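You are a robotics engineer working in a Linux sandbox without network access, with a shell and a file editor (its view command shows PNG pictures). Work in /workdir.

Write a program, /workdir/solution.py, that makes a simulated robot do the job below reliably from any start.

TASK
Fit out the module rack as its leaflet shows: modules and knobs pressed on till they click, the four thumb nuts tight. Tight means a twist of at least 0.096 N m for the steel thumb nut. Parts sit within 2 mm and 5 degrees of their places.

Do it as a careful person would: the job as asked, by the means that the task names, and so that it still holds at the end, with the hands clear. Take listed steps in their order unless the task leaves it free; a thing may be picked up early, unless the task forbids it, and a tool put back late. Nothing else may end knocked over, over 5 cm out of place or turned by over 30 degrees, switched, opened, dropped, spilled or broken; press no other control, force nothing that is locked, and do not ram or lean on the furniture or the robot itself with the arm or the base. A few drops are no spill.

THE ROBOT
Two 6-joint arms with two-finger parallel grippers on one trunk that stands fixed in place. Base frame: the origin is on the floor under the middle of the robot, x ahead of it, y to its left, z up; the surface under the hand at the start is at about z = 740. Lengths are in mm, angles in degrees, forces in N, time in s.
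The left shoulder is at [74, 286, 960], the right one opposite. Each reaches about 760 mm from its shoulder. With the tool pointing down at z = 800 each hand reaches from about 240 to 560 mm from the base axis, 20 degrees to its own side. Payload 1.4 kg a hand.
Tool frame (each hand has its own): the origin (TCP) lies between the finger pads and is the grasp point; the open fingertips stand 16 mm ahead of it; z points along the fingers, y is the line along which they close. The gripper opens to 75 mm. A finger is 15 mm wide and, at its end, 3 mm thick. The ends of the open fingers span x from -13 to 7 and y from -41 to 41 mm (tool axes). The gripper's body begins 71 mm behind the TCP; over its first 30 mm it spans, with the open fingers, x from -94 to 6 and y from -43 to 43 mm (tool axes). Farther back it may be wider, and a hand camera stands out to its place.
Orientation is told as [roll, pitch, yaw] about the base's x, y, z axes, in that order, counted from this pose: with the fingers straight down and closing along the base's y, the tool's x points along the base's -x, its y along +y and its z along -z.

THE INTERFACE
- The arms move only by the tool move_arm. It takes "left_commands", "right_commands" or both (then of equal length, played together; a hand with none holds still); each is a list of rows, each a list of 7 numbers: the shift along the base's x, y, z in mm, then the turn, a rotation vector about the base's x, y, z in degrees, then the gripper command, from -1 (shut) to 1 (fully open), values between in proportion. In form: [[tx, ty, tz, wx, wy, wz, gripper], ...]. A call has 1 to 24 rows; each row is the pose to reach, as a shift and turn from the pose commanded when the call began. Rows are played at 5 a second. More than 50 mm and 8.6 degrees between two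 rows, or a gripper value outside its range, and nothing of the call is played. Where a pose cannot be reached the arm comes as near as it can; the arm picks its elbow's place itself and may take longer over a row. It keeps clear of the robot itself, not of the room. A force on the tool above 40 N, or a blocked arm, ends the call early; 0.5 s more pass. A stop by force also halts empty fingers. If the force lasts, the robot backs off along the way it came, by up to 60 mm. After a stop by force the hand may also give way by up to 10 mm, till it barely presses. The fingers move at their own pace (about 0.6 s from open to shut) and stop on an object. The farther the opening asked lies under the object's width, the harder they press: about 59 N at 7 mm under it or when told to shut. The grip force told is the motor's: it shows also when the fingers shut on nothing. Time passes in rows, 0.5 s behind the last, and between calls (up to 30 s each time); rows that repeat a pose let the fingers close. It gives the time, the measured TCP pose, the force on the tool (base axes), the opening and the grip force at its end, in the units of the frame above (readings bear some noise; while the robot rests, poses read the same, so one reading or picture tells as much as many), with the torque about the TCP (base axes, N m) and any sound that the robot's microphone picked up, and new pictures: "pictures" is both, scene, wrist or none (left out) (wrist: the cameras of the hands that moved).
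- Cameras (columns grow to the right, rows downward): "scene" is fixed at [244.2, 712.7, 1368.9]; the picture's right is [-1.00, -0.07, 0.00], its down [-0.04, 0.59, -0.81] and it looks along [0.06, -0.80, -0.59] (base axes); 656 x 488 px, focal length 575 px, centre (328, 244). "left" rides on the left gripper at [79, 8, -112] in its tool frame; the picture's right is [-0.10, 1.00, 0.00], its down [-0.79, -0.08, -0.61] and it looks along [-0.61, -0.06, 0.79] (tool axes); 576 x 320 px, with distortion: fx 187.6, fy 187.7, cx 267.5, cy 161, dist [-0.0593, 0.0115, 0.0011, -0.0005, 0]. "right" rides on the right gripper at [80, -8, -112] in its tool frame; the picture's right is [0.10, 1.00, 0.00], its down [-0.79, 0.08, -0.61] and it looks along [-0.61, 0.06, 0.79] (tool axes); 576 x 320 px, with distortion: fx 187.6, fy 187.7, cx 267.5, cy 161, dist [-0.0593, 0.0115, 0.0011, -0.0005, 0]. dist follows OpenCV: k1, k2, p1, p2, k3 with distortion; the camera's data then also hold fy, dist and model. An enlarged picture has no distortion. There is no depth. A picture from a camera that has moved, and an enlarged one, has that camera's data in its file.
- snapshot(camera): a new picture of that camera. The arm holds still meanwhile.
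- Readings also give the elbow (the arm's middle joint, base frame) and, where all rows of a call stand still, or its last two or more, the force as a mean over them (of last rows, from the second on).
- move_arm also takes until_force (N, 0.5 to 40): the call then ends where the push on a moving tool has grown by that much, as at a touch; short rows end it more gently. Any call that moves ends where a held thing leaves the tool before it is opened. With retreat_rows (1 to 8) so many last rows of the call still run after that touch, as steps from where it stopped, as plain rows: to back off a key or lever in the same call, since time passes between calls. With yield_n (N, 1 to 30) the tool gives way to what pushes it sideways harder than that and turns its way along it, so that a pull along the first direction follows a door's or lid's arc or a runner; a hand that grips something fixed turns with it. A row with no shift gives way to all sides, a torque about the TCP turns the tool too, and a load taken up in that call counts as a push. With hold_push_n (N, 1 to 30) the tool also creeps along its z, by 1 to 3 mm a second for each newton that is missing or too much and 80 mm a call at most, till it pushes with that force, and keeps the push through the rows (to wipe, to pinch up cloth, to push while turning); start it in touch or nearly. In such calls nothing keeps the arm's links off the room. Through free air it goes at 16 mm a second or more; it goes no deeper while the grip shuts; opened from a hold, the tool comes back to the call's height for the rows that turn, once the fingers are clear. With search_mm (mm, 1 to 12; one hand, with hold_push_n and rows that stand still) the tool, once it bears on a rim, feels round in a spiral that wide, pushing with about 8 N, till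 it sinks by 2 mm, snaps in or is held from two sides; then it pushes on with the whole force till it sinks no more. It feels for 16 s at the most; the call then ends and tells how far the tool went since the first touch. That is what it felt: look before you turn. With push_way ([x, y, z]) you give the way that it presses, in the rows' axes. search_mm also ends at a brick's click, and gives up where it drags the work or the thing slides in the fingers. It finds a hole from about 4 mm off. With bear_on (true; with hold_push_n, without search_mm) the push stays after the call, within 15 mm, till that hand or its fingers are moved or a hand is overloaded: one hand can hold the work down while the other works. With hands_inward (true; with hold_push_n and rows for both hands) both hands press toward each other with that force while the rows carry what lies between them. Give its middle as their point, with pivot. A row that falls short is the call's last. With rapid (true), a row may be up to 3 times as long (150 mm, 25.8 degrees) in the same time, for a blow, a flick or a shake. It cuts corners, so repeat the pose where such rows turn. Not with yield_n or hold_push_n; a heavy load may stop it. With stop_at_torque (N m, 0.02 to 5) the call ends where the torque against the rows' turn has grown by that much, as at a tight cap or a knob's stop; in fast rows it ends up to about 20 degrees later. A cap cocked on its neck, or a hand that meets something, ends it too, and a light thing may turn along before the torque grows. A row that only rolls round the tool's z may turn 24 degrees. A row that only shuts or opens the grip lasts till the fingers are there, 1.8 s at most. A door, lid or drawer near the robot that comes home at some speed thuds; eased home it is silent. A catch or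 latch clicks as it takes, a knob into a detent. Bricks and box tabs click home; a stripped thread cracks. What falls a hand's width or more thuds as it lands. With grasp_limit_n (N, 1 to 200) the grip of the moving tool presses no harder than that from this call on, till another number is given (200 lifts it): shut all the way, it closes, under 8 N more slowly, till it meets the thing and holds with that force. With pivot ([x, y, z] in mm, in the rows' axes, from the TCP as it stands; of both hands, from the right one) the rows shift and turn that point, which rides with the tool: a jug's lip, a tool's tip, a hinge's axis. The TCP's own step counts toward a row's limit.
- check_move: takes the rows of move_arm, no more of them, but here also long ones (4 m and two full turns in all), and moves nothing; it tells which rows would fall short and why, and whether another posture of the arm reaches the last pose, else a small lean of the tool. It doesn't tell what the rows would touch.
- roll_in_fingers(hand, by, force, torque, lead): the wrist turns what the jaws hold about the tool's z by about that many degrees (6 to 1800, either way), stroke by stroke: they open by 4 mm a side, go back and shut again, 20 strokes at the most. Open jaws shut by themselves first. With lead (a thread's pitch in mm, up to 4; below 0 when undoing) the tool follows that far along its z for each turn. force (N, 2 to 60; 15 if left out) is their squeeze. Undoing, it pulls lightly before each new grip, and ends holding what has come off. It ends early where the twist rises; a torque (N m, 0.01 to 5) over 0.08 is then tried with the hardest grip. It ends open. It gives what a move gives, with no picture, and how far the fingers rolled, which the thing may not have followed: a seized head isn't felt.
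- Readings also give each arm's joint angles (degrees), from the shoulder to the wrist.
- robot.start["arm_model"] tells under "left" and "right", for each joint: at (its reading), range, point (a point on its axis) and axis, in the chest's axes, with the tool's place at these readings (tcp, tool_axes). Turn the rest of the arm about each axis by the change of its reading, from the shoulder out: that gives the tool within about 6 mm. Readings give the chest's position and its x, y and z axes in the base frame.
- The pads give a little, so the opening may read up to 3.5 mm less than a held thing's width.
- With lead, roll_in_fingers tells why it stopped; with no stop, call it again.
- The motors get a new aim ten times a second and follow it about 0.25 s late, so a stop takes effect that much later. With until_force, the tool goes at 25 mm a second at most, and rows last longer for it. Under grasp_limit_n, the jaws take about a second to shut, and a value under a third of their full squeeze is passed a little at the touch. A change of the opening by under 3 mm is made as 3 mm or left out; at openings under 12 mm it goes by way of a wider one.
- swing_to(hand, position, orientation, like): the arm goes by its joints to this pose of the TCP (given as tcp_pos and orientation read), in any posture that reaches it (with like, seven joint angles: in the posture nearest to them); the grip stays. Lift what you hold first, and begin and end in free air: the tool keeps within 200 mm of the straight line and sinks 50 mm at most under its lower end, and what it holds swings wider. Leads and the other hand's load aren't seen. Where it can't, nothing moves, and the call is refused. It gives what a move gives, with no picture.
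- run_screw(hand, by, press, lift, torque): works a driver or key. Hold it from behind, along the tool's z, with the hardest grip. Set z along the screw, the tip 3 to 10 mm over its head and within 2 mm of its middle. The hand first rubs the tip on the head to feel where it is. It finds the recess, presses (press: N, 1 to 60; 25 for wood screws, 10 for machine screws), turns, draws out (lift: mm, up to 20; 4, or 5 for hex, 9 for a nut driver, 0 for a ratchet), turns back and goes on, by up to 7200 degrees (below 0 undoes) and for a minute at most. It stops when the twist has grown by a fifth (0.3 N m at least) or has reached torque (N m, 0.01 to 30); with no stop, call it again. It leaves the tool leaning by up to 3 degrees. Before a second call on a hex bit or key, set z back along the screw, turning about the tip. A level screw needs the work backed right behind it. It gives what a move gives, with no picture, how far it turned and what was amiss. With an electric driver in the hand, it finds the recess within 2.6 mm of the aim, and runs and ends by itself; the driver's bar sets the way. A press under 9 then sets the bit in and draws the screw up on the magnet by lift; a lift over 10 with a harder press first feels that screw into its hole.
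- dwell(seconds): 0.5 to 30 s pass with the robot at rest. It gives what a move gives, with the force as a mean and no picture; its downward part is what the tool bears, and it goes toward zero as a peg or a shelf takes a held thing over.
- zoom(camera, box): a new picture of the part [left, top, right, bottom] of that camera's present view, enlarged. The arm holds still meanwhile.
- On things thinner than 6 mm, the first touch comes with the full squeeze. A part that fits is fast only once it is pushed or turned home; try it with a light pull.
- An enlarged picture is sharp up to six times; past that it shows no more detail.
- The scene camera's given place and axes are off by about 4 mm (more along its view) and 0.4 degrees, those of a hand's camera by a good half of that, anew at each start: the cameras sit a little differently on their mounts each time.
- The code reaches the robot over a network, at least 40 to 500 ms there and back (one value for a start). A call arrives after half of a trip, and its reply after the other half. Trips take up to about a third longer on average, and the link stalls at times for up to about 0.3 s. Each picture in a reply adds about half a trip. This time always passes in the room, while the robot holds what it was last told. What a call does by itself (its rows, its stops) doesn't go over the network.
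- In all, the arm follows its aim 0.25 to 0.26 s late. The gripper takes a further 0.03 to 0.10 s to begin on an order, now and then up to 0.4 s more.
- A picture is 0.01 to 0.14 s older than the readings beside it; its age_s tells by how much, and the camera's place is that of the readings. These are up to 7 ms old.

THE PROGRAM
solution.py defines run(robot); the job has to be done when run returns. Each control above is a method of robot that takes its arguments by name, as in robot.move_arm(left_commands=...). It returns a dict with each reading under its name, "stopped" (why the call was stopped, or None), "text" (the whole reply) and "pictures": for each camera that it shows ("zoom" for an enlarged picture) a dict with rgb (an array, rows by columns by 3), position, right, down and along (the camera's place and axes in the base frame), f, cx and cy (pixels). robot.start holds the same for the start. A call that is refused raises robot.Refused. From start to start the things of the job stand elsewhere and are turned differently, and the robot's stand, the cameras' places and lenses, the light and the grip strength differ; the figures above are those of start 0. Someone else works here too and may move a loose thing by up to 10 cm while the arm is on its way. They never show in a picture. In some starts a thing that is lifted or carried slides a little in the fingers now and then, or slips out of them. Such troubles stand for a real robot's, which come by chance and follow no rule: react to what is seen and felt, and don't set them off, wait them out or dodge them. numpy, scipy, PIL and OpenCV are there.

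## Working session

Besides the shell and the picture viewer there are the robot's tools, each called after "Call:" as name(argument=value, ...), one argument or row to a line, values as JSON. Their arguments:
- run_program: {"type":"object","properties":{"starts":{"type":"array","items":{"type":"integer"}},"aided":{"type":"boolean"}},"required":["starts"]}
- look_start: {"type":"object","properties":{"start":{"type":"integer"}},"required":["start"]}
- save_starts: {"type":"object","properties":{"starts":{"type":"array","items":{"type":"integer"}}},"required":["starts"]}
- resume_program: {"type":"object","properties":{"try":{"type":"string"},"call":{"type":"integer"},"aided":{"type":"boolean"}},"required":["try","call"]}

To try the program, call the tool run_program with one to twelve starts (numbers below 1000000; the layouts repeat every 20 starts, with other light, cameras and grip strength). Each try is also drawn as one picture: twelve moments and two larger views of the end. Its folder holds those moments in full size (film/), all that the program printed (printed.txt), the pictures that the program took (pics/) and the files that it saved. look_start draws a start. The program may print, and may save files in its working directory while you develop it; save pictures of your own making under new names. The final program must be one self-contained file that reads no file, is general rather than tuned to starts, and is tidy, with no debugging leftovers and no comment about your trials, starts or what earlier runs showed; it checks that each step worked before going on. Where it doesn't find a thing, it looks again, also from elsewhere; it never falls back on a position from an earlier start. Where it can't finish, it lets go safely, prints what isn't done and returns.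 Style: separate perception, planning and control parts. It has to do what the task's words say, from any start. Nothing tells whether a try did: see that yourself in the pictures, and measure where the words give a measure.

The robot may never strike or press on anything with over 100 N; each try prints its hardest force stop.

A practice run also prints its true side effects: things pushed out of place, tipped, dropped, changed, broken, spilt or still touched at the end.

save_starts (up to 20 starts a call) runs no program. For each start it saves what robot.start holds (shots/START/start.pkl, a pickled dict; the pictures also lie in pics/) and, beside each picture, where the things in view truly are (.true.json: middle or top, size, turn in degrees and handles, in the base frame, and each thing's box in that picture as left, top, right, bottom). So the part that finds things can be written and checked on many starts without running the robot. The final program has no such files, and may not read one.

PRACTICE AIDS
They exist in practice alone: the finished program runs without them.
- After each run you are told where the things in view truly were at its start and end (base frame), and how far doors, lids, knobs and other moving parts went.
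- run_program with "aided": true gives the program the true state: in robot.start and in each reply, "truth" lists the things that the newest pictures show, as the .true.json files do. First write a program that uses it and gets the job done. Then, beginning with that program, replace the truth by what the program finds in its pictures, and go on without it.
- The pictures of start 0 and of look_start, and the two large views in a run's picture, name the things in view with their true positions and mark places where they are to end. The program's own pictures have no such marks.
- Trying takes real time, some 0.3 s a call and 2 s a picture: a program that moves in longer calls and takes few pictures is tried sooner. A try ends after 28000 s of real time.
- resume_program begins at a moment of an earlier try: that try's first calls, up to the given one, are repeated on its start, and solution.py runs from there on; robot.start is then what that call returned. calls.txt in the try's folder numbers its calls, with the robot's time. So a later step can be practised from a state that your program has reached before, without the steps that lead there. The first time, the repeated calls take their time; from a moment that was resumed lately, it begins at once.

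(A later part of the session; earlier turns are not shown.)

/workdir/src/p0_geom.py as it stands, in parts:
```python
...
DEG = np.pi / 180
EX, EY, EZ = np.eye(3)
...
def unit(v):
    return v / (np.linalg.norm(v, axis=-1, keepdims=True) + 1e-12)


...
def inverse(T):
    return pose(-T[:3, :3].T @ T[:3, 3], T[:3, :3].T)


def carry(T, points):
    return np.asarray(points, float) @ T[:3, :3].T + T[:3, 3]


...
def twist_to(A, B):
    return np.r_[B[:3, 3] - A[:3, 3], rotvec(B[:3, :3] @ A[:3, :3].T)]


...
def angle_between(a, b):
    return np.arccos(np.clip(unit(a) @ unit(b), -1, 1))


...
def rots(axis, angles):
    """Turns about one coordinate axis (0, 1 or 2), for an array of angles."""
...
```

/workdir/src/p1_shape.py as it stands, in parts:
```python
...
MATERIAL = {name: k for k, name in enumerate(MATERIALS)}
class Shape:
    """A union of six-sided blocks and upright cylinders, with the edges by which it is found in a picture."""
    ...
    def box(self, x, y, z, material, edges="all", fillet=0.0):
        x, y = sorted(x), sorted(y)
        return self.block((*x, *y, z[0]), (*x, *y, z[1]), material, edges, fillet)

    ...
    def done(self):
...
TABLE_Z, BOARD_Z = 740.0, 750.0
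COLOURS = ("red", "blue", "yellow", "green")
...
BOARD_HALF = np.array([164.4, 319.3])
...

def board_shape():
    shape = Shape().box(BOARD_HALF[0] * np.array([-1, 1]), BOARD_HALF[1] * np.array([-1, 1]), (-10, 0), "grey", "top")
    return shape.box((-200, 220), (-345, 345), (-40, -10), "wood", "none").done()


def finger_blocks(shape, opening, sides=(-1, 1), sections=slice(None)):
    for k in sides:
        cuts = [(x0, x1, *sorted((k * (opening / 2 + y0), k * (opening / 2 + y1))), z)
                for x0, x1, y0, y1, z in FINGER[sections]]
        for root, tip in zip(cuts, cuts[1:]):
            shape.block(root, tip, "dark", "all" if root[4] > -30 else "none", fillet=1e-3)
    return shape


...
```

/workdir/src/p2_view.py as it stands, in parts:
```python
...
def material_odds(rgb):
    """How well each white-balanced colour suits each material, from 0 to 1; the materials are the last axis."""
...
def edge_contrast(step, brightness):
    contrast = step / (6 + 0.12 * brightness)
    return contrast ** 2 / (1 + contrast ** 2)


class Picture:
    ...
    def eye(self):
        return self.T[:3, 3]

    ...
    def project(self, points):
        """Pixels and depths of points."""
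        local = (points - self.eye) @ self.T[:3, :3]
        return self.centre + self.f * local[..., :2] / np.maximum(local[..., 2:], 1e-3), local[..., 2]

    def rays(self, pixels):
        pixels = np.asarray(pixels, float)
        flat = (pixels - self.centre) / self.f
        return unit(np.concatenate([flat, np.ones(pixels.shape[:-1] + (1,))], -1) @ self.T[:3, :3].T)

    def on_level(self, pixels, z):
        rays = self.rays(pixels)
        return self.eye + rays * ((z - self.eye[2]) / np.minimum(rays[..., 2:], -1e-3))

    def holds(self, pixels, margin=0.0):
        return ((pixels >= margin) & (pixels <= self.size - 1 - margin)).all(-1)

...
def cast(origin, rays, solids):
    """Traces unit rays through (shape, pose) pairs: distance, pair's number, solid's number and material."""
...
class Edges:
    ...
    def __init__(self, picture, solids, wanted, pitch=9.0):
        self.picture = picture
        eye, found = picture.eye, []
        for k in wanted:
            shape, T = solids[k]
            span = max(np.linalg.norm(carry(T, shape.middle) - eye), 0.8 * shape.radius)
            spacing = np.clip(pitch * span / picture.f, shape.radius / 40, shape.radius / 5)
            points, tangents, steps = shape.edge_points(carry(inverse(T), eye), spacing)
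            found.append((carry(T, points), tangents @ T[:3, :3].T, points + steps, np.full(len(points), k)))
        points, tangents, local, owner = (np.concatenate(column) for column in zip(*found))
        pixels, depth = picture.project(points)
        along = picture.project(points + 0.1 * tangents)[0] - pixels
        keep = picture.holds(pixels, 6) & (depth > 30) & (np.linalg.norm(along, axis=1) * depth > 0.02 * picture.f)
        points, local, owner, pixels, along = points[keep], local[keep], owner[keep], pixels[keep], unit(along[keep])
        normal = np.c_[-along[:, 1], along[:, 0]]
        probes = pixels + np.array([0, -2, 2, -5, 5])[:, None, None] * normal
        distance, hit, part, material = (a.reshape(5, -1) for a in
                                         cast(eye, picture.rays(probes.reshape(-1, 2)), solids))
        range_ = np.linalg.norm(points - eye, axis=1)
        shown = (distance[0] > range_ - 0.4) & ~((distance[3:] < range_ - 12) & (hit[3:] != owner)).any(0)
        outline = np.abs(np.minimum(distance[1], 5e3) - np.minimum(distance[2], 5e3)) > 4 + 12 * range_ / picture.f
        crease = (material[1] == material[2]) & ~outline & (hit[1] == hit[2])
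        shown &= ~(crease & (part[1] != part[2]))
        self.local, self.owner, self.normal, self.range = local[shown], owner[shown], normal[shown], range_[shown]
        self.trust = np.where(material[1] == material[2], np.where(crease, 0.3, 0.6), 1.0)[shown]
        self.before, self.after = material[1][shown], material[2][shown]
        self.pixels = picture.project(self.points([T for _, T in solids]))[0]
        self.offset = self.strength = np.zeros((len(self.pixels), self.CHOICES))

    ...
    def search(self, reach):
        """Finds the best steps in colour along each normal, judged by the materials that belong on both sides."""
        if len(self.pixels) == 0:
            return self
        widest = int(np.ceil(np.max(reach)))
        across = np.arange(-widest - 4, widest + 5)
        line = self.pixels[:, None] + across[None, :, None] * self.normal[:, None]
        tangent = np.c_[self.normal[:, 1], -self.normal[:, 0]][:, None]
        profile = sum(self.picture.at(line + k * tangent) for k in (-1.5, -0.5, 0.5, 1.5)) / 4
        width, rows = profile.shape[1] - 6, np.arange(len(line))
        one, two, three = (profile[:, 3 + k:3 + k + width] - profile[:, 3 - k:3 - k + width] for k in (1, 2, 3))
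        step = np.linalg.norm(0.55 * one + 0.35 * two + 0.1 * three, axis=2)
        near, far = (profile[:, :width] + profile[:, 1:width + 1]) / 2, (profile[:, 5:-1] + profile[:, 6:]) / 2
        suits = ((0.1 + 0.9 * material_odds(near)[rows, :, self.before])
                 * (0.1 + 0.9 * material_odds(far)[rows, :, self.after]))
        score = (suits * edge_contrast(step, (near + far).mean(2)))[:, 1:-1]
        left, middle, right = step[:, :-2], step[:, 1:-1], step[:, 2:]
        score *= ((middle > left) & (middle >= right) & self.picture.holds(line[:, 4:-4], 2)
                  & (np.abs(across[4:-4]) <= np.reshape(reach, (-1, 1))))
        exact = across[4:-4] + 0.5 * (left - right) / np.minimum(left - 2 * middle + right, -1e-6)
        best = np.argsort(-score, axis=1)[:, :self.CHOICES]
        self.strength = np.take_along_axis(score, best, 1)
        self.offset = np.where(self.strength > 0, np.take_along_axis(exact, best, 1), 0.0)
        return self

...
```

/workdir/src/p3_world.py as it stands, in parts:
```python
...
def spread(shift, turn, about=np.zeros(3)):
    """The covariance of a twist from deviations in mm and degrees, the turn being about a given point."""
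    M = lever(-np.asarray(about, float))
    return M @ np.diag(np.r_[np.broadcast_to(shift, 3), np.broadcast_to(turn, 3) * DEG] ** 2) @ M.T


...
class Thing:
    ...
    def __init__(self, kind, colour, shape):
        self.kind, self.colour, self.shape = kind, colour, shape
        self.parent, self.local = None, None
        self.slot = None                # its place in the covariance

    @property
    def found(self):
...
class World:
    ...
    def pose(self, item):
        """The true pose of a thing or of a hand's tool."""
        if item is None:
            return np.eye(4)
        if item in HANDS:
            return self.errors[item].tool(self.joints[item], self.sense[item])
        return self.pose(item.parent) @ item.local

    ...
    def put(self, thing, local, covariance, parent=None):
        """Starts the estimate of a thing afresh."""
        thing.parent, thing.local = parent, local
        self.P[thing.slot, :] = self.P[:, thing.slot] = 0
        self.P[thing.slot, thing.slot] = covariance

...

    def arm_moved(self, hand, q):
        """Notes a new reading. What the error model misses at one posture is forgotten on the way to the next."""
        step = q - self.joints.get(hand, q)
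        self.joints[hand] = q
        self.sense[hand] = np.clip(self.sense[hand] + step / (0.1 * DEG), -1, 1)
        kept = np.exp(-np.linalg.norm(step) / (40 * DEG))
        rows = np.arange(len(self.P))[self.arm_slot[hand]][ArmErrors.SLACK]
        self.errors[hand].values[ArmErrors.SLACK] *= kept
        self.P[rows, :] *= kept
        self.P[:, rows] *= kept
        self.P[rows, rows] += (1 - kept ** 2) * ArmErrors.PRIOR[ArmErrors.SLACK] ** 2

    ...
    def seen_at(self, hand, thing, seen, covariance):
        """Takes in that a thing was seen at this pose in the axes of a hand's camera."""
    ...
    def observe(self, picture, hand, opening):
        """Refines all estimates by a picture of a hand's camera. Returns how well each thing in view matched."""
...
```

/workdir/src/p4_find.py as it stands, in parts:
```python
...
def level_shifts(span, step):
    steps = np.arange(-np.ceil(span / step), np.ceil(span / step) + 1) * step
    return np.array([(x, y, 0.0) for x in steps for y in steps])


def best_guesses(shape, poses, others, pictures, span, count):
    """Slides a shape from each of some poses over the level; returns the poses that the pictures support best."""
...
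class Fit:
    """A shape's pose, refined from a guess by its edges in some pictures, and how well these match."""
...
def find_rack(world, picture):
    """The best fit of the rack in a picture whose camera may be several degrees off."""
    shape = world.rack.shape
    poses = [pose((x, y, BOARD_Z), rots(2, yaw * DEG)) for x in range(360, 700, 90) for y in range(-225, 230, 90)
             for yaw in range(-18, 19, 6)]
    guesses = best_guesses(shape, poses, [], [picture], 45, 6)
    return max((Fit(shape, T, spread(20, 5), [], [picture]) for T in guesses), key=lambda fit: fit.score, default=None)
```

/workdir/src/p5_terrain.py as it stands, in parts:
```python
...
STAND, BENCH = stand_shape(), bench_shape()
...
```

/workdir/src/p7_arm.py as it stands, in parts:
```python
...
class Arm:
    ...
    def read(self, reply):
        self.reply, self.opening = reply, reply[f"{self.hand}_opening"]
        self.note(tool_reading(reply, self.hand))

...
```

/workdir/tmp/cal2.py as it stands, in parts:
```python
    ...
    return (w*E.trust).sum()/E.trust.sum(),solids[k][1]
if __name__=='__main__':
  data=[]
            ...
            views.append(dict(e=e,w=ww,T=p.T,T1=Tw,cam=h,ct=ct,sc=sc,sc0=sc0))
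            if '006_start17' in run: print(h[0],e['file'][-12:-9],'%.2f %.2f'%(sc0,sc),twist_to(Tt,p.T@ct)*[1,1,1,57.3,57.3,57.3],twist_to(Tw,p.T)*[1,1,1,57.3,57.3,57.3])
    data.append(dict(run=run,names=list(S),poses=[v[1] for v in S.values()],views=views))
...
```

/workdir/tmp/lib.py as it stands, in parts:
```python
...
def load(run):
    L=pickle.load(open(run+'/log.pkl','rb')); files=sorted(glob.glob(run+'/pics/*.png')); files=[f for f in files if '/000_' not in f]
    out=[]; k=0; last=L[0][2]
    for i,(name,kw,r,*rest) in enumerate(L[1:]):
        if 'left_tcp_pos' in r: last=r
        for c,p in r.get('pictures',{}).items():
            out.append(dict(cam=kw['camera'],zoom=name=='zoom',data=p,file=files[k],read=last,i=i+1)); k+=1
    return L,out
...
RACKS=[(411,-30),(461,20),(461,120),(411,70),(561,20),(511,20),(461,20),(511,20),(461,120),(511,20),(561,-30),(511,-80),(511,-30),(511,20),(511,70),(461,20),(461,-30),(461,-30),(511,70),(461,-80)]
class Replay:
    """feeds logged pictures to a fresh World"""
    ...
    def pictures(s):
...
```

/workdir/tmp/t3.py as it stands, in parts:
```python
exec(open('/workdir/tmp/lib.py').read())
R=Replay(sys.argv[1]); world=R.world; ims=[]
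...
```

View /workdir/tmp/a.png

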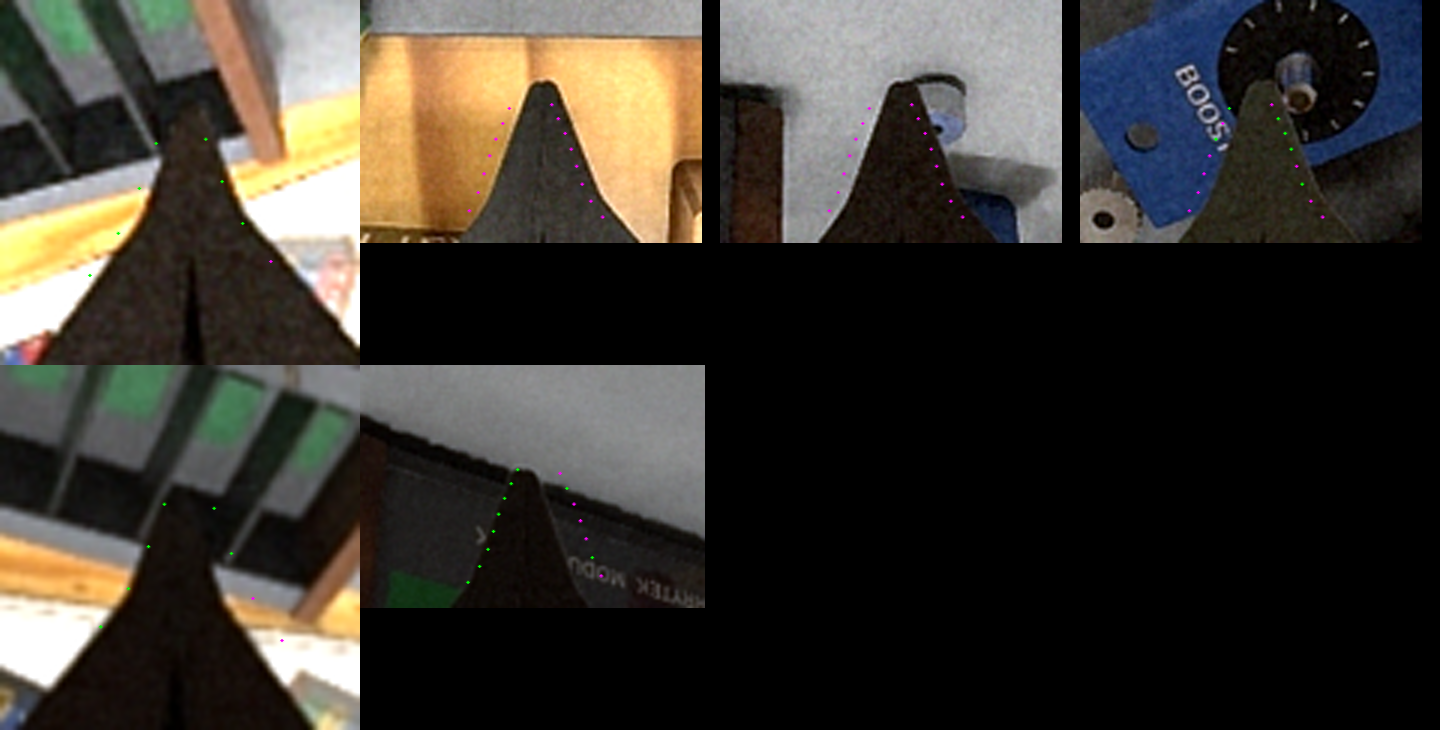

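```bash
cd /workdir; python3 - <<'E'
s=open('src/p1_shape.py').read()
a=s.index("def board_shape"); b=s.index("def finger_blocks")
s=s[:a]+'''def board_shape():
    x, y = np.outer(BOARD_HALF, [-1, 1])
    shape = Shape().box(x, y, (-0.1, 0), "grey", "top").box(x, y, (-10, -0.1), "any", "none")
    return shape.box((-200, 220), (-345, 345), (-40, -10), "wood", "none").done()


'''+s[b:]
open('src/p1_shape.py','w').write(s)
s=open('src/p2_view.py').read()
s=s.replace('''        score = (suits * edge_contrast(step, (near + far).mean(2)))[:, 1:-1]
''','''        suits *= np.where((far - near).sum(2) * self.darker_first[:, None] < 0, 0.3, 1.0)
        score = (suits * edge_contrast(step, (near + far).mean(2)))[:, 1:-1]
''')
s=s.replace('''        self.pixels = picture.project(self.points([T for''','''        self.darker_first = 1.0 * (self.before == MATERIAL["dark"]) - (self.after == MATERIAL["dark"])
        self.pixels = picture.project(self.points([T for''')
open('src/p2_view.py','w').write(s)
s=open('src/p3_world.py').read()
s=s.replace('''    def arm_moved(''','''    def anchor(self, thing):
        """Takes a thing's pose as exact, so that the frame of all estimates stops drifting."""
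        shared = self.P[:, thing.slot]
        self.P = self.P - shared @ np.linalg.solve(shared[thing.slot], shared.T)

    def floor(self, point):
        """The height of the board or the table under a point."""
        over = np.abs(carry(inverse(self.pose(self.board)), point)[..., :2]) < BOARD_HALF
        return np.where(over.all(-1), BOARD_Z, TABLE_Z)

    def arm_moved(''')
s=s.replace('''        self.slot = None                # its place in the covariance
''','''        self.slot = None                # its place in the covariance
        self.views = []                 # pictures that show it where it lies
''')
open('src/p3_world.py','w').write(s)
E
cat >> src/p4_find.py <<'E'


LYING_MODULE = 88 * DEG
SEARCH_AREA = np.array([[-262.0, -365.0], [160.0, 385.0]])        # where parts can lie, in the rack's frame


def resting(shape, R, middle, floor):
    """The pose of a shape that is turned by R and rests on a level, with its middle over a point."""
    return pose((*(middle - R @ shape.middle)[:2], floor - (shape.skin @ R[2]).min()), R)


def likely_poses(world, thing, place):
    """The poses in which a thing may rest at a place, by kind of rest, each kind with its spread."""
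    floors = np.unique(world.floor(place + level_shifts(12, 12)))

    def poses(turns, yaws):
        return [resting(thing.shape, rots(2, yaw) @ R, place, floor) for floor in levels for R in turns
                for yaw in np.linspace(0, 2 * np.pi, yaws, endpoint=False)]

    if thing.kind == "module":
        levels = [BOARD_Z]
        return [(poses([np.eye(3)], 36), spread((8, 8, 0.3), (0.3, 0.3, 8))),
                (poses(rots(0, [LYING_MODULE, -LYING_MODULE]), 36), spread((8, 8, 1.5), (2, 2, 8), 30 * EZ))]
    levels, flat = floors, spread((3, 3, 0.3), (0.5, 0.5, 15))
    kinds = [(poses([np.eye(3)], 1), flat), (poses([rots(0, np.pi)], 1), flat), (poses([rots(0, np.pi / 2)], 16), flat)]
    if len(floors) > 1:
        levels = [TABLE_Z]
        kinds.append((poses(rots(0, np.array([35, 145]) * DEG), 4), spread((3, 3, 1.5), 8)))
    return kinds


def best_views(pictures, place, others, count):
    """The pictures that show a place best, from directions as different as there are."""
    rated = []
    for picture in pictures:
        pixel, depth = picture.project(place)
        ray = place - picture.eye
        hidden = cast(picture.eye, unit(ray + level_shifts(5, 5)), [picture.hand, *others])[0] < np.linalg.norm(ray) - 25
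        if depth > 0 and picture.holds(pixel, 10) and hidden.mean() < 0.5:
            rated.append([min(picture.f / depth, 2.5) * (1 - hidden.mean()), picture, ray])
    chosen = []
    while rated and len(chosen) < count:
        _, picture, ray = rated.pop(int(np.argmax([entry[0] for entry in rated])))
        chosen.append(picture)
        for entry in rated:
            entry[0] *= min(1.0, 0.4 + angle_between(ray, entry[2]))
    return chosen


def same_rest(thing, A, B):
    """Whether two poses of a thing are about the same; a round thing may be spun about its axis."""
    turn = np.linalg.norm(twist_to(A, B)[3:]) if thing.kind == "module" else angle_between(A[:3, 2], B[:3, 2])
    return turn < 25 * DEG and np.linalg.norm(carry(A, thing.shape.middle) - carry(B, thing.shape.middle)) < 12


class Verdict:
    """Which of some things lies at a place, and how: the best fit, and its lead over any other answer."""

    def __init__(self, world, things, place, pictures, span):
        others, fits = world.solids(but=things), []
        self.views = best_views(pictures, place, others, 3)
        for thing in things if self.views else []:
            for poses, prior in likely_poses(world, thing, place):
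                guesses = best_guesses(thing.shape, poses, others, self.views, span, min(4, len(poses)))
                fits += [(Fit(thing.shape, T, prior, others, self.views), thing) for T in guesses]
        fits.sort(key=lambda entry: -entry[0].score)
        self.score = self.lead = 0.0
        if fits:
            self.fit, self.thing = fits[0]
            rivals = [fit.score for fit, thing in fits if thing is not self.thing or not same_rest(thing, fit.T, self.fit.T)]
            self.score = self.fit.score
            self.lead = self.score - max(rivals, default=0.0)


def unexplained(world, picture):
    """For each pixel: the point that it shows a little over the floor, and whether no known thing is in the way."""
    step = 3
    pixels = np.stack(np.meshgrid(*(np.arange(1, n + 2, step) for n in picture.size)), -1)
    solids = [(world.board.shape, world.pose(world.board)), picture.hand, (STAND, np.eye(4)), *world.solids([world.board])]
    _, owner, _, material = cast(picture.eye, picture.rays(pixels.reshape(-1, 2)), solids)
    taken = ((owner > 0) | ((owner == 0) & (material == MATERIAL["any"]))).reshape(pixels.shape[:2]).astype(np.uint8)
    taken = cv2.dilate(np.kron(taken, np.ones((step, step), np.uint8)), np.ones((5, 5), np.uint8))
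    width, height = picture.size
    points = picture.on_level(np.stack(np.meshgrid(np.arange(width), np.arange(height)), -1), BOARD_Z + 5)
    in_rack = carry(inverse(world.pose(world.rack)), points)[..., :2]
    return points, (taken[:height, :width] == 0) & ((in_rack > SEARCH_AREA[0]) & (in_rack < SEARCH_AREA[1])).all(-1)


def pixel_areas(points):
    return np.linalg.norm(np.cross(np.gradient(points, axis=0), np.gradient(points, axis=1)), axis=2)


def module_spots(world, picture, colour):
    """The middles of large patches of a colour, each with its area."""
    points, free = unexplained(world, picture)
    patch = free & (material_odds(cv2.blur(picture.image, (3, 3)))[..., MATERIAL[colour]] > 0.6)
    count, labels = cv2.connectedComponents(patch.astype(np.uint8))
    areas = np.bincount(labels.ravel(), pixel_areas(points).ravel(), count)
    return [(areas[k], picture.on_level(np.argwhere(labels == k).mean(0)[::-1], BOARD_Z + 30))
            for k in range(1, count) if areas[k] > 1500]


def small_spots(world, picture):
    """Small patches that stand out from the floor round them: strength, place, and the colours that they have."""
    points, free = unexplained(world, picture)
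    if not free.any():
        return []
    areas = pixel_areas(points)
    grain = np.sqrt(np.median(areas[free]))
    image = cv2.GaussianBlur(picture.image, (0, 0), 0.8)
    floor = cv2.medianBlur(np.clip(image, 0, 255).astype(np.uint8), 2 * int(np.clip(22 / grain, 8, 45)) + 1)
    odd = np.minimum(np.abs(np.log((image + 10) / (floor + 10.0))).max(2), 0.5) * free
    odd = cv2.GaussianBlur(odd.astype(np.float32), (0, 0), 4.5 / grain)
    peaks = (odd >= cv2.dilate(odd, np.ones((2 * int(9 / grain) + 1,) * 2, np.uint8))) & (odd > 0.09) & free
    odds, spots = material_odds(image), []
    for row, column in np.argwhere(peaks):
        near = free & (np.abs(points - points[row, column]).max(2) < 14)
        colours = [colour for colour in COLOURS if areas[near] @ (odds[near, MATERIAL[colour]] > 0.55) > 35]
        floor_z = world.floor(points[row, column])
        spots.append((odd[row, column], picture.on_level([column, row], floor_z + 7), colours))
    return spots
E
cat > tmp/t4.py <<'E'
exec(open('/workdir/tmp/lib.py').read())
def truth_of(s):
    seen={}
    for f in glob.glob(f'/workdir/shots/{s}/pics/*.true.json'):
        for t in json.load(open(f))['things']: seen[(t['name'],tuple(t['centre']))]=t
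    return list(seen.values())
def nearest(world,s,p):
    p=carry(pose((*RACKS[s],750))@inverse(world.pose(world.rack)),p); T=truth_of(s)
    t=min(T,key=lambda t:np.linalg.norm(t['centre']-p)); return f"{t['name']} t{t['tilt']} d{np.linalg.norm(t['centre']-p):.1f}"
if __name__=='__main__':
  run=sys.argv[1]; s=int(run.split('start')[1])%20
  R=Replay(run); world=R.world; ims=[]; album=[]
  for e,h,op,p in R.pictures():
    if not e['zoom']:
        fit=find_rack(world,p)
        if not world.rack.found: world.put(world.rack, pose((*fit.T[:2,3], BOARD_Z), rots(2, np.arctan2(fit.T[1,0],fit.T[0,0]))), spread((60,60,0.1),(0.05,0.05,10)))
        world.seen_at(h, world.rack, inverse(p.T)@fit.T, 4*fit.covariance+spread(1,.3))
    world.observe(p,h,op-2.5)
    if not world.board.found: world.put(world.board, best_guesses(world.board.shape,[world.pose(world.rack)@pose((-60,0,0))],world.solids(),[p],50,1)[0], spread((5,5,.1),(.05,.05,1)))
    album.append(p)
    if len(album)==2: world.anchor(world.board); album=album[1:]+[p]
  t0=time.time()
  for c,m in world.modules.items():
    spots=sorted((sp for p in album[:1]+album[9:11] for sp in module_spots(world,p,c)),key=lambda s:-s[0])
    for a,place in spots[:1]:
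        v=Verdict(world,[m],place,album,35); print(c,int(a),len(v.views),'%.2f %.2f'%(v.score,v.lead),nearest(world,s,carry(v.fit.T,[0,0,36.5])),'%.1f'%(time.time()-t0))
        world.put(m,v.fit.T,v.fit.covariance)
  spots=sorted((sp for p in album if p.f>200 for sp in small_spots(world,p)),key=lambda s:-s[0]); done=[]; print(len(spots),time.time()-t0)
  for a,place,colours in spots:
    if any(np.linalg.norm(place-d)<12 for d in done): continue
    done.append(place)
    v=Verdict(world,[k for k in world.knobs if k.colour in colours]+world.nuts[:1],place,album,6)
    if v.score: print('%.2f'%a,colours,len(v.views),v.thing,'t%.0f %.2f %.2f'%(np.degrees(np.arccos(v.fit.T[2,2])),v.score,v.lead),'|',nearest(world,s,carry(v.fit.T,v.thing.shape.middle)))
  print(time.time()-t0)
E
export OPENBLAS_NUM_THREADS=1; python3 tmp/t4.py runs/007_start12
```

```text
red 7303 3 0.65 0.20 red module t88 d0.7 1.8
blue 10248 3 0.77 0.38 blue module t0 d0.6 4.2
yellow 7505 3 0.69 0.04 yellow module t88 d0.6 6.4
green 8604 3 0.67 0.05 green module t88 d0.2 8.3
502 13.897037982940674
0.50 ['red'] 3 red large knob t1 0.70 0.15 | large red knob t0 d0.5
0.49 ['yellow'] 3 yellow small knob t0 0.67 0.10 | small yellow knob t0 d0.5
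0.48 ['green'] 3 green large knob t1 0.72 0.20 | large green knob t0 d0.5
0.48 ['blue'] 3 blue large knob t0 0.70 0.13 | large blue knob t0 d1.1
0.48 [] 3 thumb nut t90 0.36 0.01 | small green knob t0 d127.8
0.48 [] 3 thumb nut t90 0.51 0.04 | steel thumb nut t0 d147.1
0.47 [] 3 thumb nut t90 0.50 0.05 | green module t88 d119.2
0.47 [] 2 thumb nut t89 0.46 0.07 | small green knob t0 d189.1
0.47 [] 3 thumb nut t90 0.40 0.00 | steel thumb nut t0 d62.1
0.47 [] 3 thumb nut t90 0.49 0.06 | green module t88 d107.6
0.46 [] 1 thumb nut t90 0.50 0.02 | steel thumb nut t0 d106.8
0.45 ['blue'] 3 blue small knob t0 0.54 0.01 | small blue knob t0 d1.0
0.45 [] 3 thumb nut t90 0.42 0.01 | blue module t0 d65.1
0.45 [] 2 thumb nut t0 0.58 0.00 | green module t88 d104.9
0.45 [] 3 thumb nut t90 0.40 0.03 | blue module t0 d45.8
0.45 [] 3 thumb nut t90 0.33 0.00 | large green knob t0 d109.9
0.45 [] 3 thumb nut t89 0.36 0.04 | green module t88 d59.1
0.45 ['green'] 3 green small knob t0 0.71 0.14 | small green knob t0 d1.5
0.44 [] 3 thumb nut t0 0.75 0.14 | steel thumb nut t0 d0.4
0.44 ['red'] 3 red small knob t0 0.79 0.05 | small red knob t0 d0.8
0.44 [] 3 thumb nut t0 0.77 0.19 | steel thumb nut t0 d0.7
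0.44 [] 3 thumb nut t90 0.38 0.02 | steel thumb nut t0 d65.9
0.44 [] 2 thumb nut t90 0.24 0.01 | large red knob t0 d113.0
0.44 [] 3 thumb nut t90 0.54 0.00 | green module t88 d139.0
0.44 [] 3 thumb nut t180 0.25 0.06 | steel thumb nut t0 d90.6
0.44 [] 3 thumb nut t90 0.23 0.01 | steel thumb nut t0 d120.1
0.43 [] 3 thumb nut t179 0.57 0.05 | grey project board t0 d92.8
0.43 [] 3 thumb nut t89 0.44 0.02 | steel thumb nut t0 d139.4
0.43 [] 3 thumb nut t180 0.48 0.01 | small green knob t0 d136.0
0.43 [] 3 thumb nut t91 0.45 0.02 | small green knob t0 d153.7
0.42 [] 1 thumb nut t90 0.62 0.03 | red module t88 d100.1
0.42 [] 3 thumb nut t134 0.30 0.04 | small green knob t0 d100.7
0.42 [] 3 thumb nut t0 0.69 0.03 | green module t88 d104.5
0.42 [] 1 thumb nut t90 0.56 0.03 | red module t88 d98.6
0.42 ['green'] 1 thumb nut t90 0.51 0.01 | red module t88 d109.3
0.42 [] 3 thumb nut t90 0.30 0.01 | blue module t0 d50.0
0.42 [] 3 thumb nut t180 0.45 0.03 | steel thumb nut t0 d47.2
0.42 [] 3 thumb nut t90 0.29 0.00 | green module t88 d144.8
0.41 [] 3 thumb nut t90 0.65 0.00 | green module t88 d106.3
0.41 [] 3 thumb nut t136 0.28 0.01 | small green knob t0 d97.0
0.41 [] 3 thumb nut t89 0.36 0.00 | steel thumb nut t0 d114.4
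0.41 [] 3 thumb nut t90 0.27 0.00 | steel thumb nut t0 d39.6
0.41 ['green'] 3 green large knob t0 0.74 0.22 | large green knob t0 d1.1
0.41 [] 3 thumb nut t90 0.09 0.00 | steel thumb nut t0 d43.2
0.41 [] 3 thumb nut t91 0.44 0.04 | green module t88 d59.4
0.40 [] 3 thumb nut t157 0.41 0.05 | red module t88 d46.3
0.40 [] 1 thumb nut t90 0.55 0.03 | small blue knob t0 d111.5
0.40 [] 3 thumb nut t91 0.40 0.01 | green module t88 d65.2
0.40 [] 3 thumb nut t90 0.39 0.01 | blue module t0 d65.3
0.40 [] 3 thumb nut t31 0.36 0.02 | green module t88 d109.2
0.40 [] 3 thumb nut t90 0.43 0.06 | green module t88 d138.0
0.40 [] 3 thumb nut t90 0.51 0.04 | small green knob t0 d164.5
0.39 [] 2 thumb nut t90 0.18 0.00 | large red knob t0 d66.1
0.39 [] 3 thumb nut t90 0.29 0.00 | small green knob t0 d149.8
0.39 [] 1 thumb nut t91 0.53 0.01 | small blue knob t0 d105.3
0.39 [] 3 thumb nut t90 0.30 0.01 | steel thumb nut t0 d56.1
0.39 [] 3 thumb nut t180 0.27 0.01 | red module t88 d64.8
0.38 [] 3 thumb nut t90 0.62 0.02 | green module t88 d124.7
0.38 [] 3 thumb nut t180 0.29 0.03 | yellow module t88 d65.9
0.38 [] 3 thumb nut t0 0.45 0.03 | steel thumb nut t0 d76.7
0.38 [] 3 thumb nut t90 0.43 0.05 | green module t88 d91.1
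0.38 [] 3 thumb nut t90 0.24 0.01 | large blue knob t0 d96.7
0.38 [] 3 thumb nut t90 0.57 0.02 | green module t88 d104.1
0.37 [] 3 thumb nut t90 0.32 0.04 | steel thumb nut t0 d53.1
0.37 [] 2 thumb nut t90 0.29 0.02 | small blue knob t0 d72.1
0.37 [] 3 thumb nut t92 0.53 0.00 | green module t88 d140.9
0.37 [] 2 thumb nut t90 0.25 0.03 | green module t88 d100.5
0.36 [] 3 thumb nut t90 0.32 0.04 | steel thumb nut t0 d138.5
0.35 [] 3 thumb nut t0 0.38 0.02 | steel thumb nut t0 d138.4
0.35 [] 3 thumb nut t90 0.36 0.02 | yellow module t88 d43.2
0.35 [] 3 thumb nut t90 0.48 0.01 | green module t88 d78.1
0.35 [] 3 thumb nut t135 0.42 0.05 | steel thumb nut t0 d29.4
0.35 [] 1 thumb nut t90 0.47 0.04 | yellow module t88 d73.1
0.35 [] 2 thumb nut t30 0.57 0.01 | red module t88 d41.1
0.35 [] 3 thumb nut t89 0.22 0.00 | small blue knob t0 d62.0
0.35 [] 3 thumb nut t180 0.46 0.01 | blue module t0 d35.9
0.34 [] 3 thumb nut t90 0.16 0.01 | large green knob t0 d96.9
0.34 [] 2 thumb nut t90 0.39 0.04 | steel thumb nut t0 d148.1
0.34 [] 3 thumb nut t152 0.32 0.02 | red module t88 d66.6
0.34 [] 3 thumb nut t89 0.37 0.05 | green module t88 d161.9
0.34 [] 3 thumb nut t90 0.25 0.00 | yellow module t88 d57.1
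0.34 [] 3 thumb nut t34 0.33 0.03 | large red knob t0 d71.6
0.34 [] 3 thumb nut t90 0.26 0.00 | red module t88 d69.3
0.33 [] 3 thumb nut t90 0.46 0.01 | green module t88 d104.3
0.33 [] 3 thumb nut t90 0.27 0.01 | yellow module t88 d76.1
0.32 [] 3 thumb nut t180 0.20 0.00 | yellow module t88 d72.1
0.32 [] 3 thumb nut t140 0.44 0.05 | green module t88 d93.0
0.32 [] 2 thumb nut t90 0.34 0.05 | small green knob t0 d194.6
0.32 [] 3 thumb nut t180 0.31 0.00 | large red knob t0 d109.3
0.32 [] 2 thumb nut t180 0.66 0.00 | steel thumb nut t0 d2.7
0.32 [] 2 thumb nut t90 0.26 0.03 | large red knob t0 d123.4
0.31 [] 3 thumb nut t34 0.24 0.00 | small green knob t0 d107.7
0.31 [] 3 thumb nut t44 0.38 0.01 | yellow module t88 d77.1
0.31 [] 3 thumb nut t0 0.73 0.09 | steel thumb nut t0 d1.6
0.31 [] 1 thumb nut t90 0.12 0.01 | large red knob t0 d56.8
0.31 [] 3 thumb nut t91 0.45 0.06 | large green knob t0 d121.2
0.31 [] 3 thumb nut t90 0.42 0.01 | green module t88 d60.8
0.30 [] 3 thumb nut t35 0.23 0.01 | steel thumb nut t0 d101.4
0.30 [] 3 thumb nut t90 0.32 0.04 | blue module t0 d79.9
0.30 [] 3 thumb nut t91 0.43 0.01 | small green knob t0 d126.8
0.29 [] 2 thumb nut t92 0.61 0.03 | small blue knob t0 d106.5
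0.28 [] 3 thumb nut t90 0.34 0.04 | large red knob t0 d81.1
0.28 [] 3 thumb nut t90 0.47 0.03 | steel thumb nut t0 d93.8
0.28 [] 3 thumb nut t90 0.35 0.00 | steel thumb nut t0 d114.5
0.28 [] 3 thumb nut t90 0.41 0.03 | small blue knob t0 d100.0
0.28 [] 3 thumb nut t90 0.26 0.01 | grey project board t0 d71.6
0.28 [] 3 thumb nut t90 0.11 0.00 | steel thumb nut t0 d86.9
0.28 [] 3 thumb nut t90 0.34 0.01 | steel thumb nut t0 d137.8
0.27 [] 3 thumb nut t92 0.63 0.05 | small blue knob t0 d104.8
0.27 [] 3 thumb nut t90 0.38 0.00 | yellow module t88 d34.4
0.27 [] 3 thumb nut t0 0.39 0.01 | yellow module t88 d32.2
0.27 [] 3 thumb nut t91 0.48 0.01 | large green knob t0 d151.3
0.27 [] 1 thumb nut t90 0.53 0.10 | small green knob t0 d138.0
0.27 [] 3 thumb nut t90 0.45 0.01 | red module t88 d51.2
0.27 [] 3 thumb nut t90 0.25 0.00 | red module t88 d71.8
0.26 [] 3 thumb nut t41 0.51 0.09 | steel thumb nut t0 d54.5
0.26 [] 3 thumb nut t180 0.17 0.03 | small blue knob t0 d43.3
0.26 [] 1 thumb nut t90 0.50 0.00 | red module t88 d107.4
0.26 [] 2 thumb nut t136 0.33 0.01 | large red knob t0 d39.4
0.25 [] 3 thumb nut t90 0.21 0.00 | yellow module t88 d69.5
0.25 [] 3 thumb nut t121 0.24 0.03 | steel thumb nut t0 d84.5
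0.25 [] 3 thumb nut t89 0.56 0.03 | steel thumb nut t0 d60.1
0.25 [] 3 thumb nut t88 0.56 0.04 | red module t88 d58.3
0.24 [] 3 thumb nut t0 0.23 0.01 | large green knob t0 d152.6
0.24 [] 3 thumb nut t35 0.49 0.04 | green module t88 d78.5
0.24 [] 3 thumb nut t90 0.32 0.01 | steel thumb nut t0 d127.2
0.24 [] 3 thumb nut t126 0.33 0.03 | small blue knob t0 d70.8
0.24 ['green'] 3 green small knob t0 0.70 0.11 | small green knob t0 d1.5
0.23 [] 3 thumb nut t180 0.25 0.03 | red module t88 d63.8
0.23 [] 3 thumb nut t139 0.55 0.02 | green module t88 d90.8
0.23 [] 3 thumb nut t0 0.11 0.01 | red module t88 d108.9
0.23 [] 3 thumb nut t91 0.43 0.02 | red module t88 d47.3
0.23 [] 3 thumb nut t91 0.47 0.01 | green module t88 d31.5
0.23 [] 3 thumb nut t150 0.39 0.03 | large red knob t0 d97.1
0.23 [] 3 thumb nut t90 0.44 0.01 | blue module t0 d70.8
0.22 [] 3 thumb nut t34 0.38 0.01 | small green knob t0 d113.0
0.22 [] 3 thumb nut t90 0.41 0.02 | green module t88 d35.2
0.22 [] 3 thumb nut t154 0.23 0.01 | steel thumb nut t0 d105.3
0.22 [] 1 thumb nut t90 0.45 0.02 | steel thumb nut t0 d109.6
0.22 [] 1 thumb nut t91 0.56 0.01 | green module t88 d51.4
0.22 [] 3 thumb nut t89 0.40 0.06 | green module t88 d162.8
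0.22 [] 3 thumb nut t129 0.36 0.01 | small blue knob t0 d48.8
0.21 [] 3 thumb nut t90 0.36 0.01 | small green knob t0 d129.7
0.21 [] 3 thumb nut t90 0.46 0.01 | red module t88 d76.2
0.21 [] 3 thumb nut t90 0.47 0.03 | red module t88 d27.6
0.21 [] 3 thumb nut t0 0.16 0.00 | large green knob t0 d133.7
0.21 [] 3 thumb nut t91 0.45 0.05 | large green knob t0 d81.2
0.21 [] 3 thumb nut t91 0.54 0.01 | red module t88 d49.1
0.21 [] 3 thumb nut t0 0.23 0.01 | steel thumb nut t0 d39.9
0.21 [] 3 thumb nut t89 0.14 0.00 | large green knob t0 d41.0
0.21 [] 1 thumb nut t148 0.34 0.01 | large red knob t0 d25.6
0.20 [] 3 thumb nut t90 0.35 0.02 | yellow module t88 d62.0
0.20 [] 3 thumb nut t89 0.32 0.03 | large blue knob t0 d61.5
0.20 [] 3 thumb nut t89 0.49 0.16 | red module t88 d49.7
0.20 [] 3 thumb nut t0 0.10 0.01 | small blue knob t0 d47.0
0.20 [] 3 thumb nut t1 0.56 0.07 | steel thumb nut t0 d63.0
0.20 [] 3 thumb nut t90 0.19 0.02 | large green knob t0 d45.0
0.19 [] 3 thumb nut t180 0.32 0.02 | yellow module t88 d52.9
0.19 [] 3 thumb nut t90 0.46 0.01 | steel thumb nut t0 d58.2
0.19 [] 3 thumb nut t90 0.43 0.02 | blue module t0 d58.2
0.19 [] 3 thumb nut t90 0.33 0.00 | small yellow knob t0 d56.0
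0.19 [] 2 thumb nut t90 0.30 0.00 | large green knob t0 d198.4
0.18 [] 2 thumb nut t0 0.37 0.01 | large green knob t0 d179.4
0.18 [] 3 thumb nut t90 0.18 0.00 | small green knob t0 d78.1
0.18 [] 3 thumb nut t90 0.47 0.11 | small blue knob t0 d123.4
0.18 [] 3 thumb nut t90 0.23 0.01 | steel thumb nut t0 d120.8
0.18 [] 2 thumb nut t90 0.35 0.01 | green module t88 d69.1
0.18 [] 3 thumb nut t90 0.43 0.04 | large green knob t0 d105.9
0.18 [] 2 thumb nut t90 0.57 0.05 | red module t88 d32.7
0.18 [] 2 thumb nut t0 0.35 0.01 | large green knob t0 d165.0
0.18 [] 3 thumb nut t90 0.26 0.02 | yellow module t88 d137.3
0.18 [] 3 thumb nut t89 0.39 0.05 | large red knob t0 d48.0
0.18 [] 1 thumb nut t90 0.28 0.03 | green module t88 d70.5
0.17 [] 3 thumb nut t90 0.27 0.01 | steel thumb nut t0 d140.3
0.17 [] 3 thumb nut t90 0.42 0.02 | small blue knob t0 d78.6
0.17 [] 3 thumb nut t90 0.17 0.01 | grey project board t0 d74.0
0.17 [] 2 thumb nut t90 0.37 0.01 | large green knob t0 d168.9
0.16 [] 3 thumb nut t90 0.29 0.00 | steel thumb nut t0 d148.6
0.16 [] 3 thumb nut t90 0.48 0.00 | red module t88 d72.2
0.16 [] 1 thumb nut t90 0.35 0.01 | yellow module t88 d114.6
0.16 [] 3 thumb nut t180 0.21 0.01 | green module t88 d41.9
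0.16 [] 1 thumb nut t90 0.56 0.03 | red module t88 d101.7
0.16 [] 3 thumb nut t90 0.44 0.05 | small blue knob t0 d87.3
0.16 [] 3 thumb nut t90 0.09 0.00 | steel thumb nut t0 d109.4
0.16 [] 3 thumb nut t90 0.26 0.02 | steel thumb nut t0 d103.3
0.16 [] 3 thumb nut t143 0.26 0.01 | steel thumb nut t0 d106.1
0.15 [] 3 thumb nut t90 0.19 0.00 | small yellow knob t0 d66.7
0.15 [] 3 thumb nut t92 0.31 0.01 | small yellow knob t0 d43.1
0.15 [] 3 thumb nut t91 0.48 0.00 | steel thumb nut t0 d44.0
0.15 [] 3 thumb nut t89 0.31 0.01 | grey project board t0 d26.9
0.15 [] 3 thumb nut t90 0.32 0.02 | blue module t0 d45.5
0.15 [] 2 thumb nut t0 0.46 0.05 | yellow module t88 d46.0
0.14 [] 3 thumb nut t90 0.20 0.01 | small yellow knob t0 d70.1
0.14 [] 3 thumb nut t90 0.52 0.04 | yellow module t88 d31.9
0.14 [] 3 thumb nut t90 0.36 0.00 | red module t88 d67.3
0.14 [] 3 thumb nut t30 0.20 0.00 | large green knob t0 d107.9
0.14 [] 3 thumb nut t90 0.35 0.05 | steel thumb nut t0 d136.5
0.14 [] 3 thumb nut t90 0.16 0.01 | small green knob t0 d67.6
0.14 [] 3 thumb nut t91 0.35 0.03 | small green knob t0 d95.1
0.14 [] 3 thumb nut t90 0.36 0.03 | large red knob t0 d44.2
0.14 [] 3 thumb nut t90 0.23 0.01 | blue module t0 d44.2
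0.14 [] 2 thumb nut t90 0.25 0.02 | small yellow knob t0 d101.5
0.13 [] 3 thumb nut t90 0.48 0.00 | steel thumb nut t0 d57.6
0.13 [] 3 thumb nut t90 0.35 0.00 | small red knob t0 d20.7
0.13 [] 3 thumb nut t131 0.35 0.03 | small yellow knob t0 d42.6
0.13 [] 3 thumb nut t90 0.16 0.00 | small green knob t0 d55.6
0.13 [] 3 thumb nut t123 0.33 0.05 | large red knob t0 d105.8
0.13 [] 3 thumb nut t90 0.45 0.00 | yellow module t88 d74.5
0.13 [] 3 thumb nut t90 0.24 0.00 | large red knob t0 d123.6
0.13 [] 3 thumb nut t90 0.23 0.01 | steel thumb nut t0 d136.5
0.13 [] 3 thumb nut t180 0.33 0.05 | small blue knob t0 d102.7
0.13 [] 3 thumb nut t90 0.18 0.01 | yellow module t88 d132.8
0.13 [] 3 thumb nut t140 0.34 0.06 | blue module t0 d95.4
0.13 [] 3 thumb nut t180 0.26 0.03 | small yellow knob t0 d48.2
0.13 [] 3 thumb nut t90 0.21 0.02 | red module t88 d77.7
0.13 [] 3 thumb nut t0 0.15 0.02 | red module t88 d97.7
0.12 [] 3 thumb nut t90 0.32 0.01 | yellow module t88 d113.6
0.12 [] 3 thumb nut t90 0.31 0.01 | large red knob t0 d100.4
0.12 [] 3 thumb nut t90 0.19 0.03 | red module t88 d75.4
0.12 [] 3 thumb nut t28 0.24 0.00 | steel thumb nut t0 d121.4
0.12 [] 3 thumb nut t90 0.40 0.02 | small yellow knob t0 d2.4
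0.12 [] 3 thumb nut t89 0.30 0.01 | large blue knob t0 d70.9
0.12 [] 3 thumb nut t38 0.28 0.03 | green module t88 d103.4
0.12 [] 3 thumb nut t90 0.32 0.06 | yellow module t88 d113.2
0.12 [] 3 thumb nut t36 0.35 0.07 | green module t88 d116.1
0.12 [] 3 thumb nut t21 0.22 0.01 | small green knob t0 d116.3
0.12 [] 3 thumb nut t90 0.19 0.01 | yellow module t88 d132.0
0.11 [] 3 thumb nut t90 0.20 0.01 | steel thumb nut t0 d25.2
0.11 [] 3 thumb nut t37 0.33 0.02 | small yellow knob t0 d36.2
0.11 [] 3 thumb nut t90 0.21 0.02 | steel thumb nut t0 d127.5
0.11 [] 3 thumb nut t90 0.12 0.01 | large blue knob t0 d49.2
0.11 [] 3 thumb nut t90 0.53 0.03 | blue module t0 d82.1
0.11 [] 3 thumb nut t140 0.29 0.03 | green module t88 d101.9
0.11 [] 3 thumb nut t90 0.22 0.01 | small yellow knob t0 d29.0
0.11 [] 3 thumb nut t90 0.31 0.06 | small green knob t0 d151.5
0.11 [] 3 thumb nut t90 0.36 0.03 | steel thumb nut t0 d55.7
0.11 [] 3 thumb nut t180 0.18 0.00 | large red knob t0 d31.5
0.10 [] 3 thumb nut t90 0.11 0.00 | small green knob t0 d50.6
0.10 [] 3 thumb nut t180 0.37 0.02 | small red knob t0 d35.8
0.10 [] 3 thumb nut t90 0.20 0.01 | yellow module t88 d111.5
0.10 [] 3 thumb nut t90 0.25 0.03 | red module t88 d71.5
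0.10 [] 3 thumb nut t89 0.50 0.07 | steel thumb nut t0 d39.0
0.10 [] 3 thumb nut t90 0.19 0.01 | large blue knob t0 d29.4
0.10 [] 3 thumb nut t180 0.42 0.03 | yellow module t88 d55.7
0.10 [] 3 thumb nut t90 0.48 0.05 | green module t88 d53.8
0.09 [] 3 thumb nut t90 0.26 0.02 | small yellow knob t0 d43.1
0.09 [] 3 thumb nut t89 0.33 0.01 | large blue knob t0 d63.1
88.04071021080017
```

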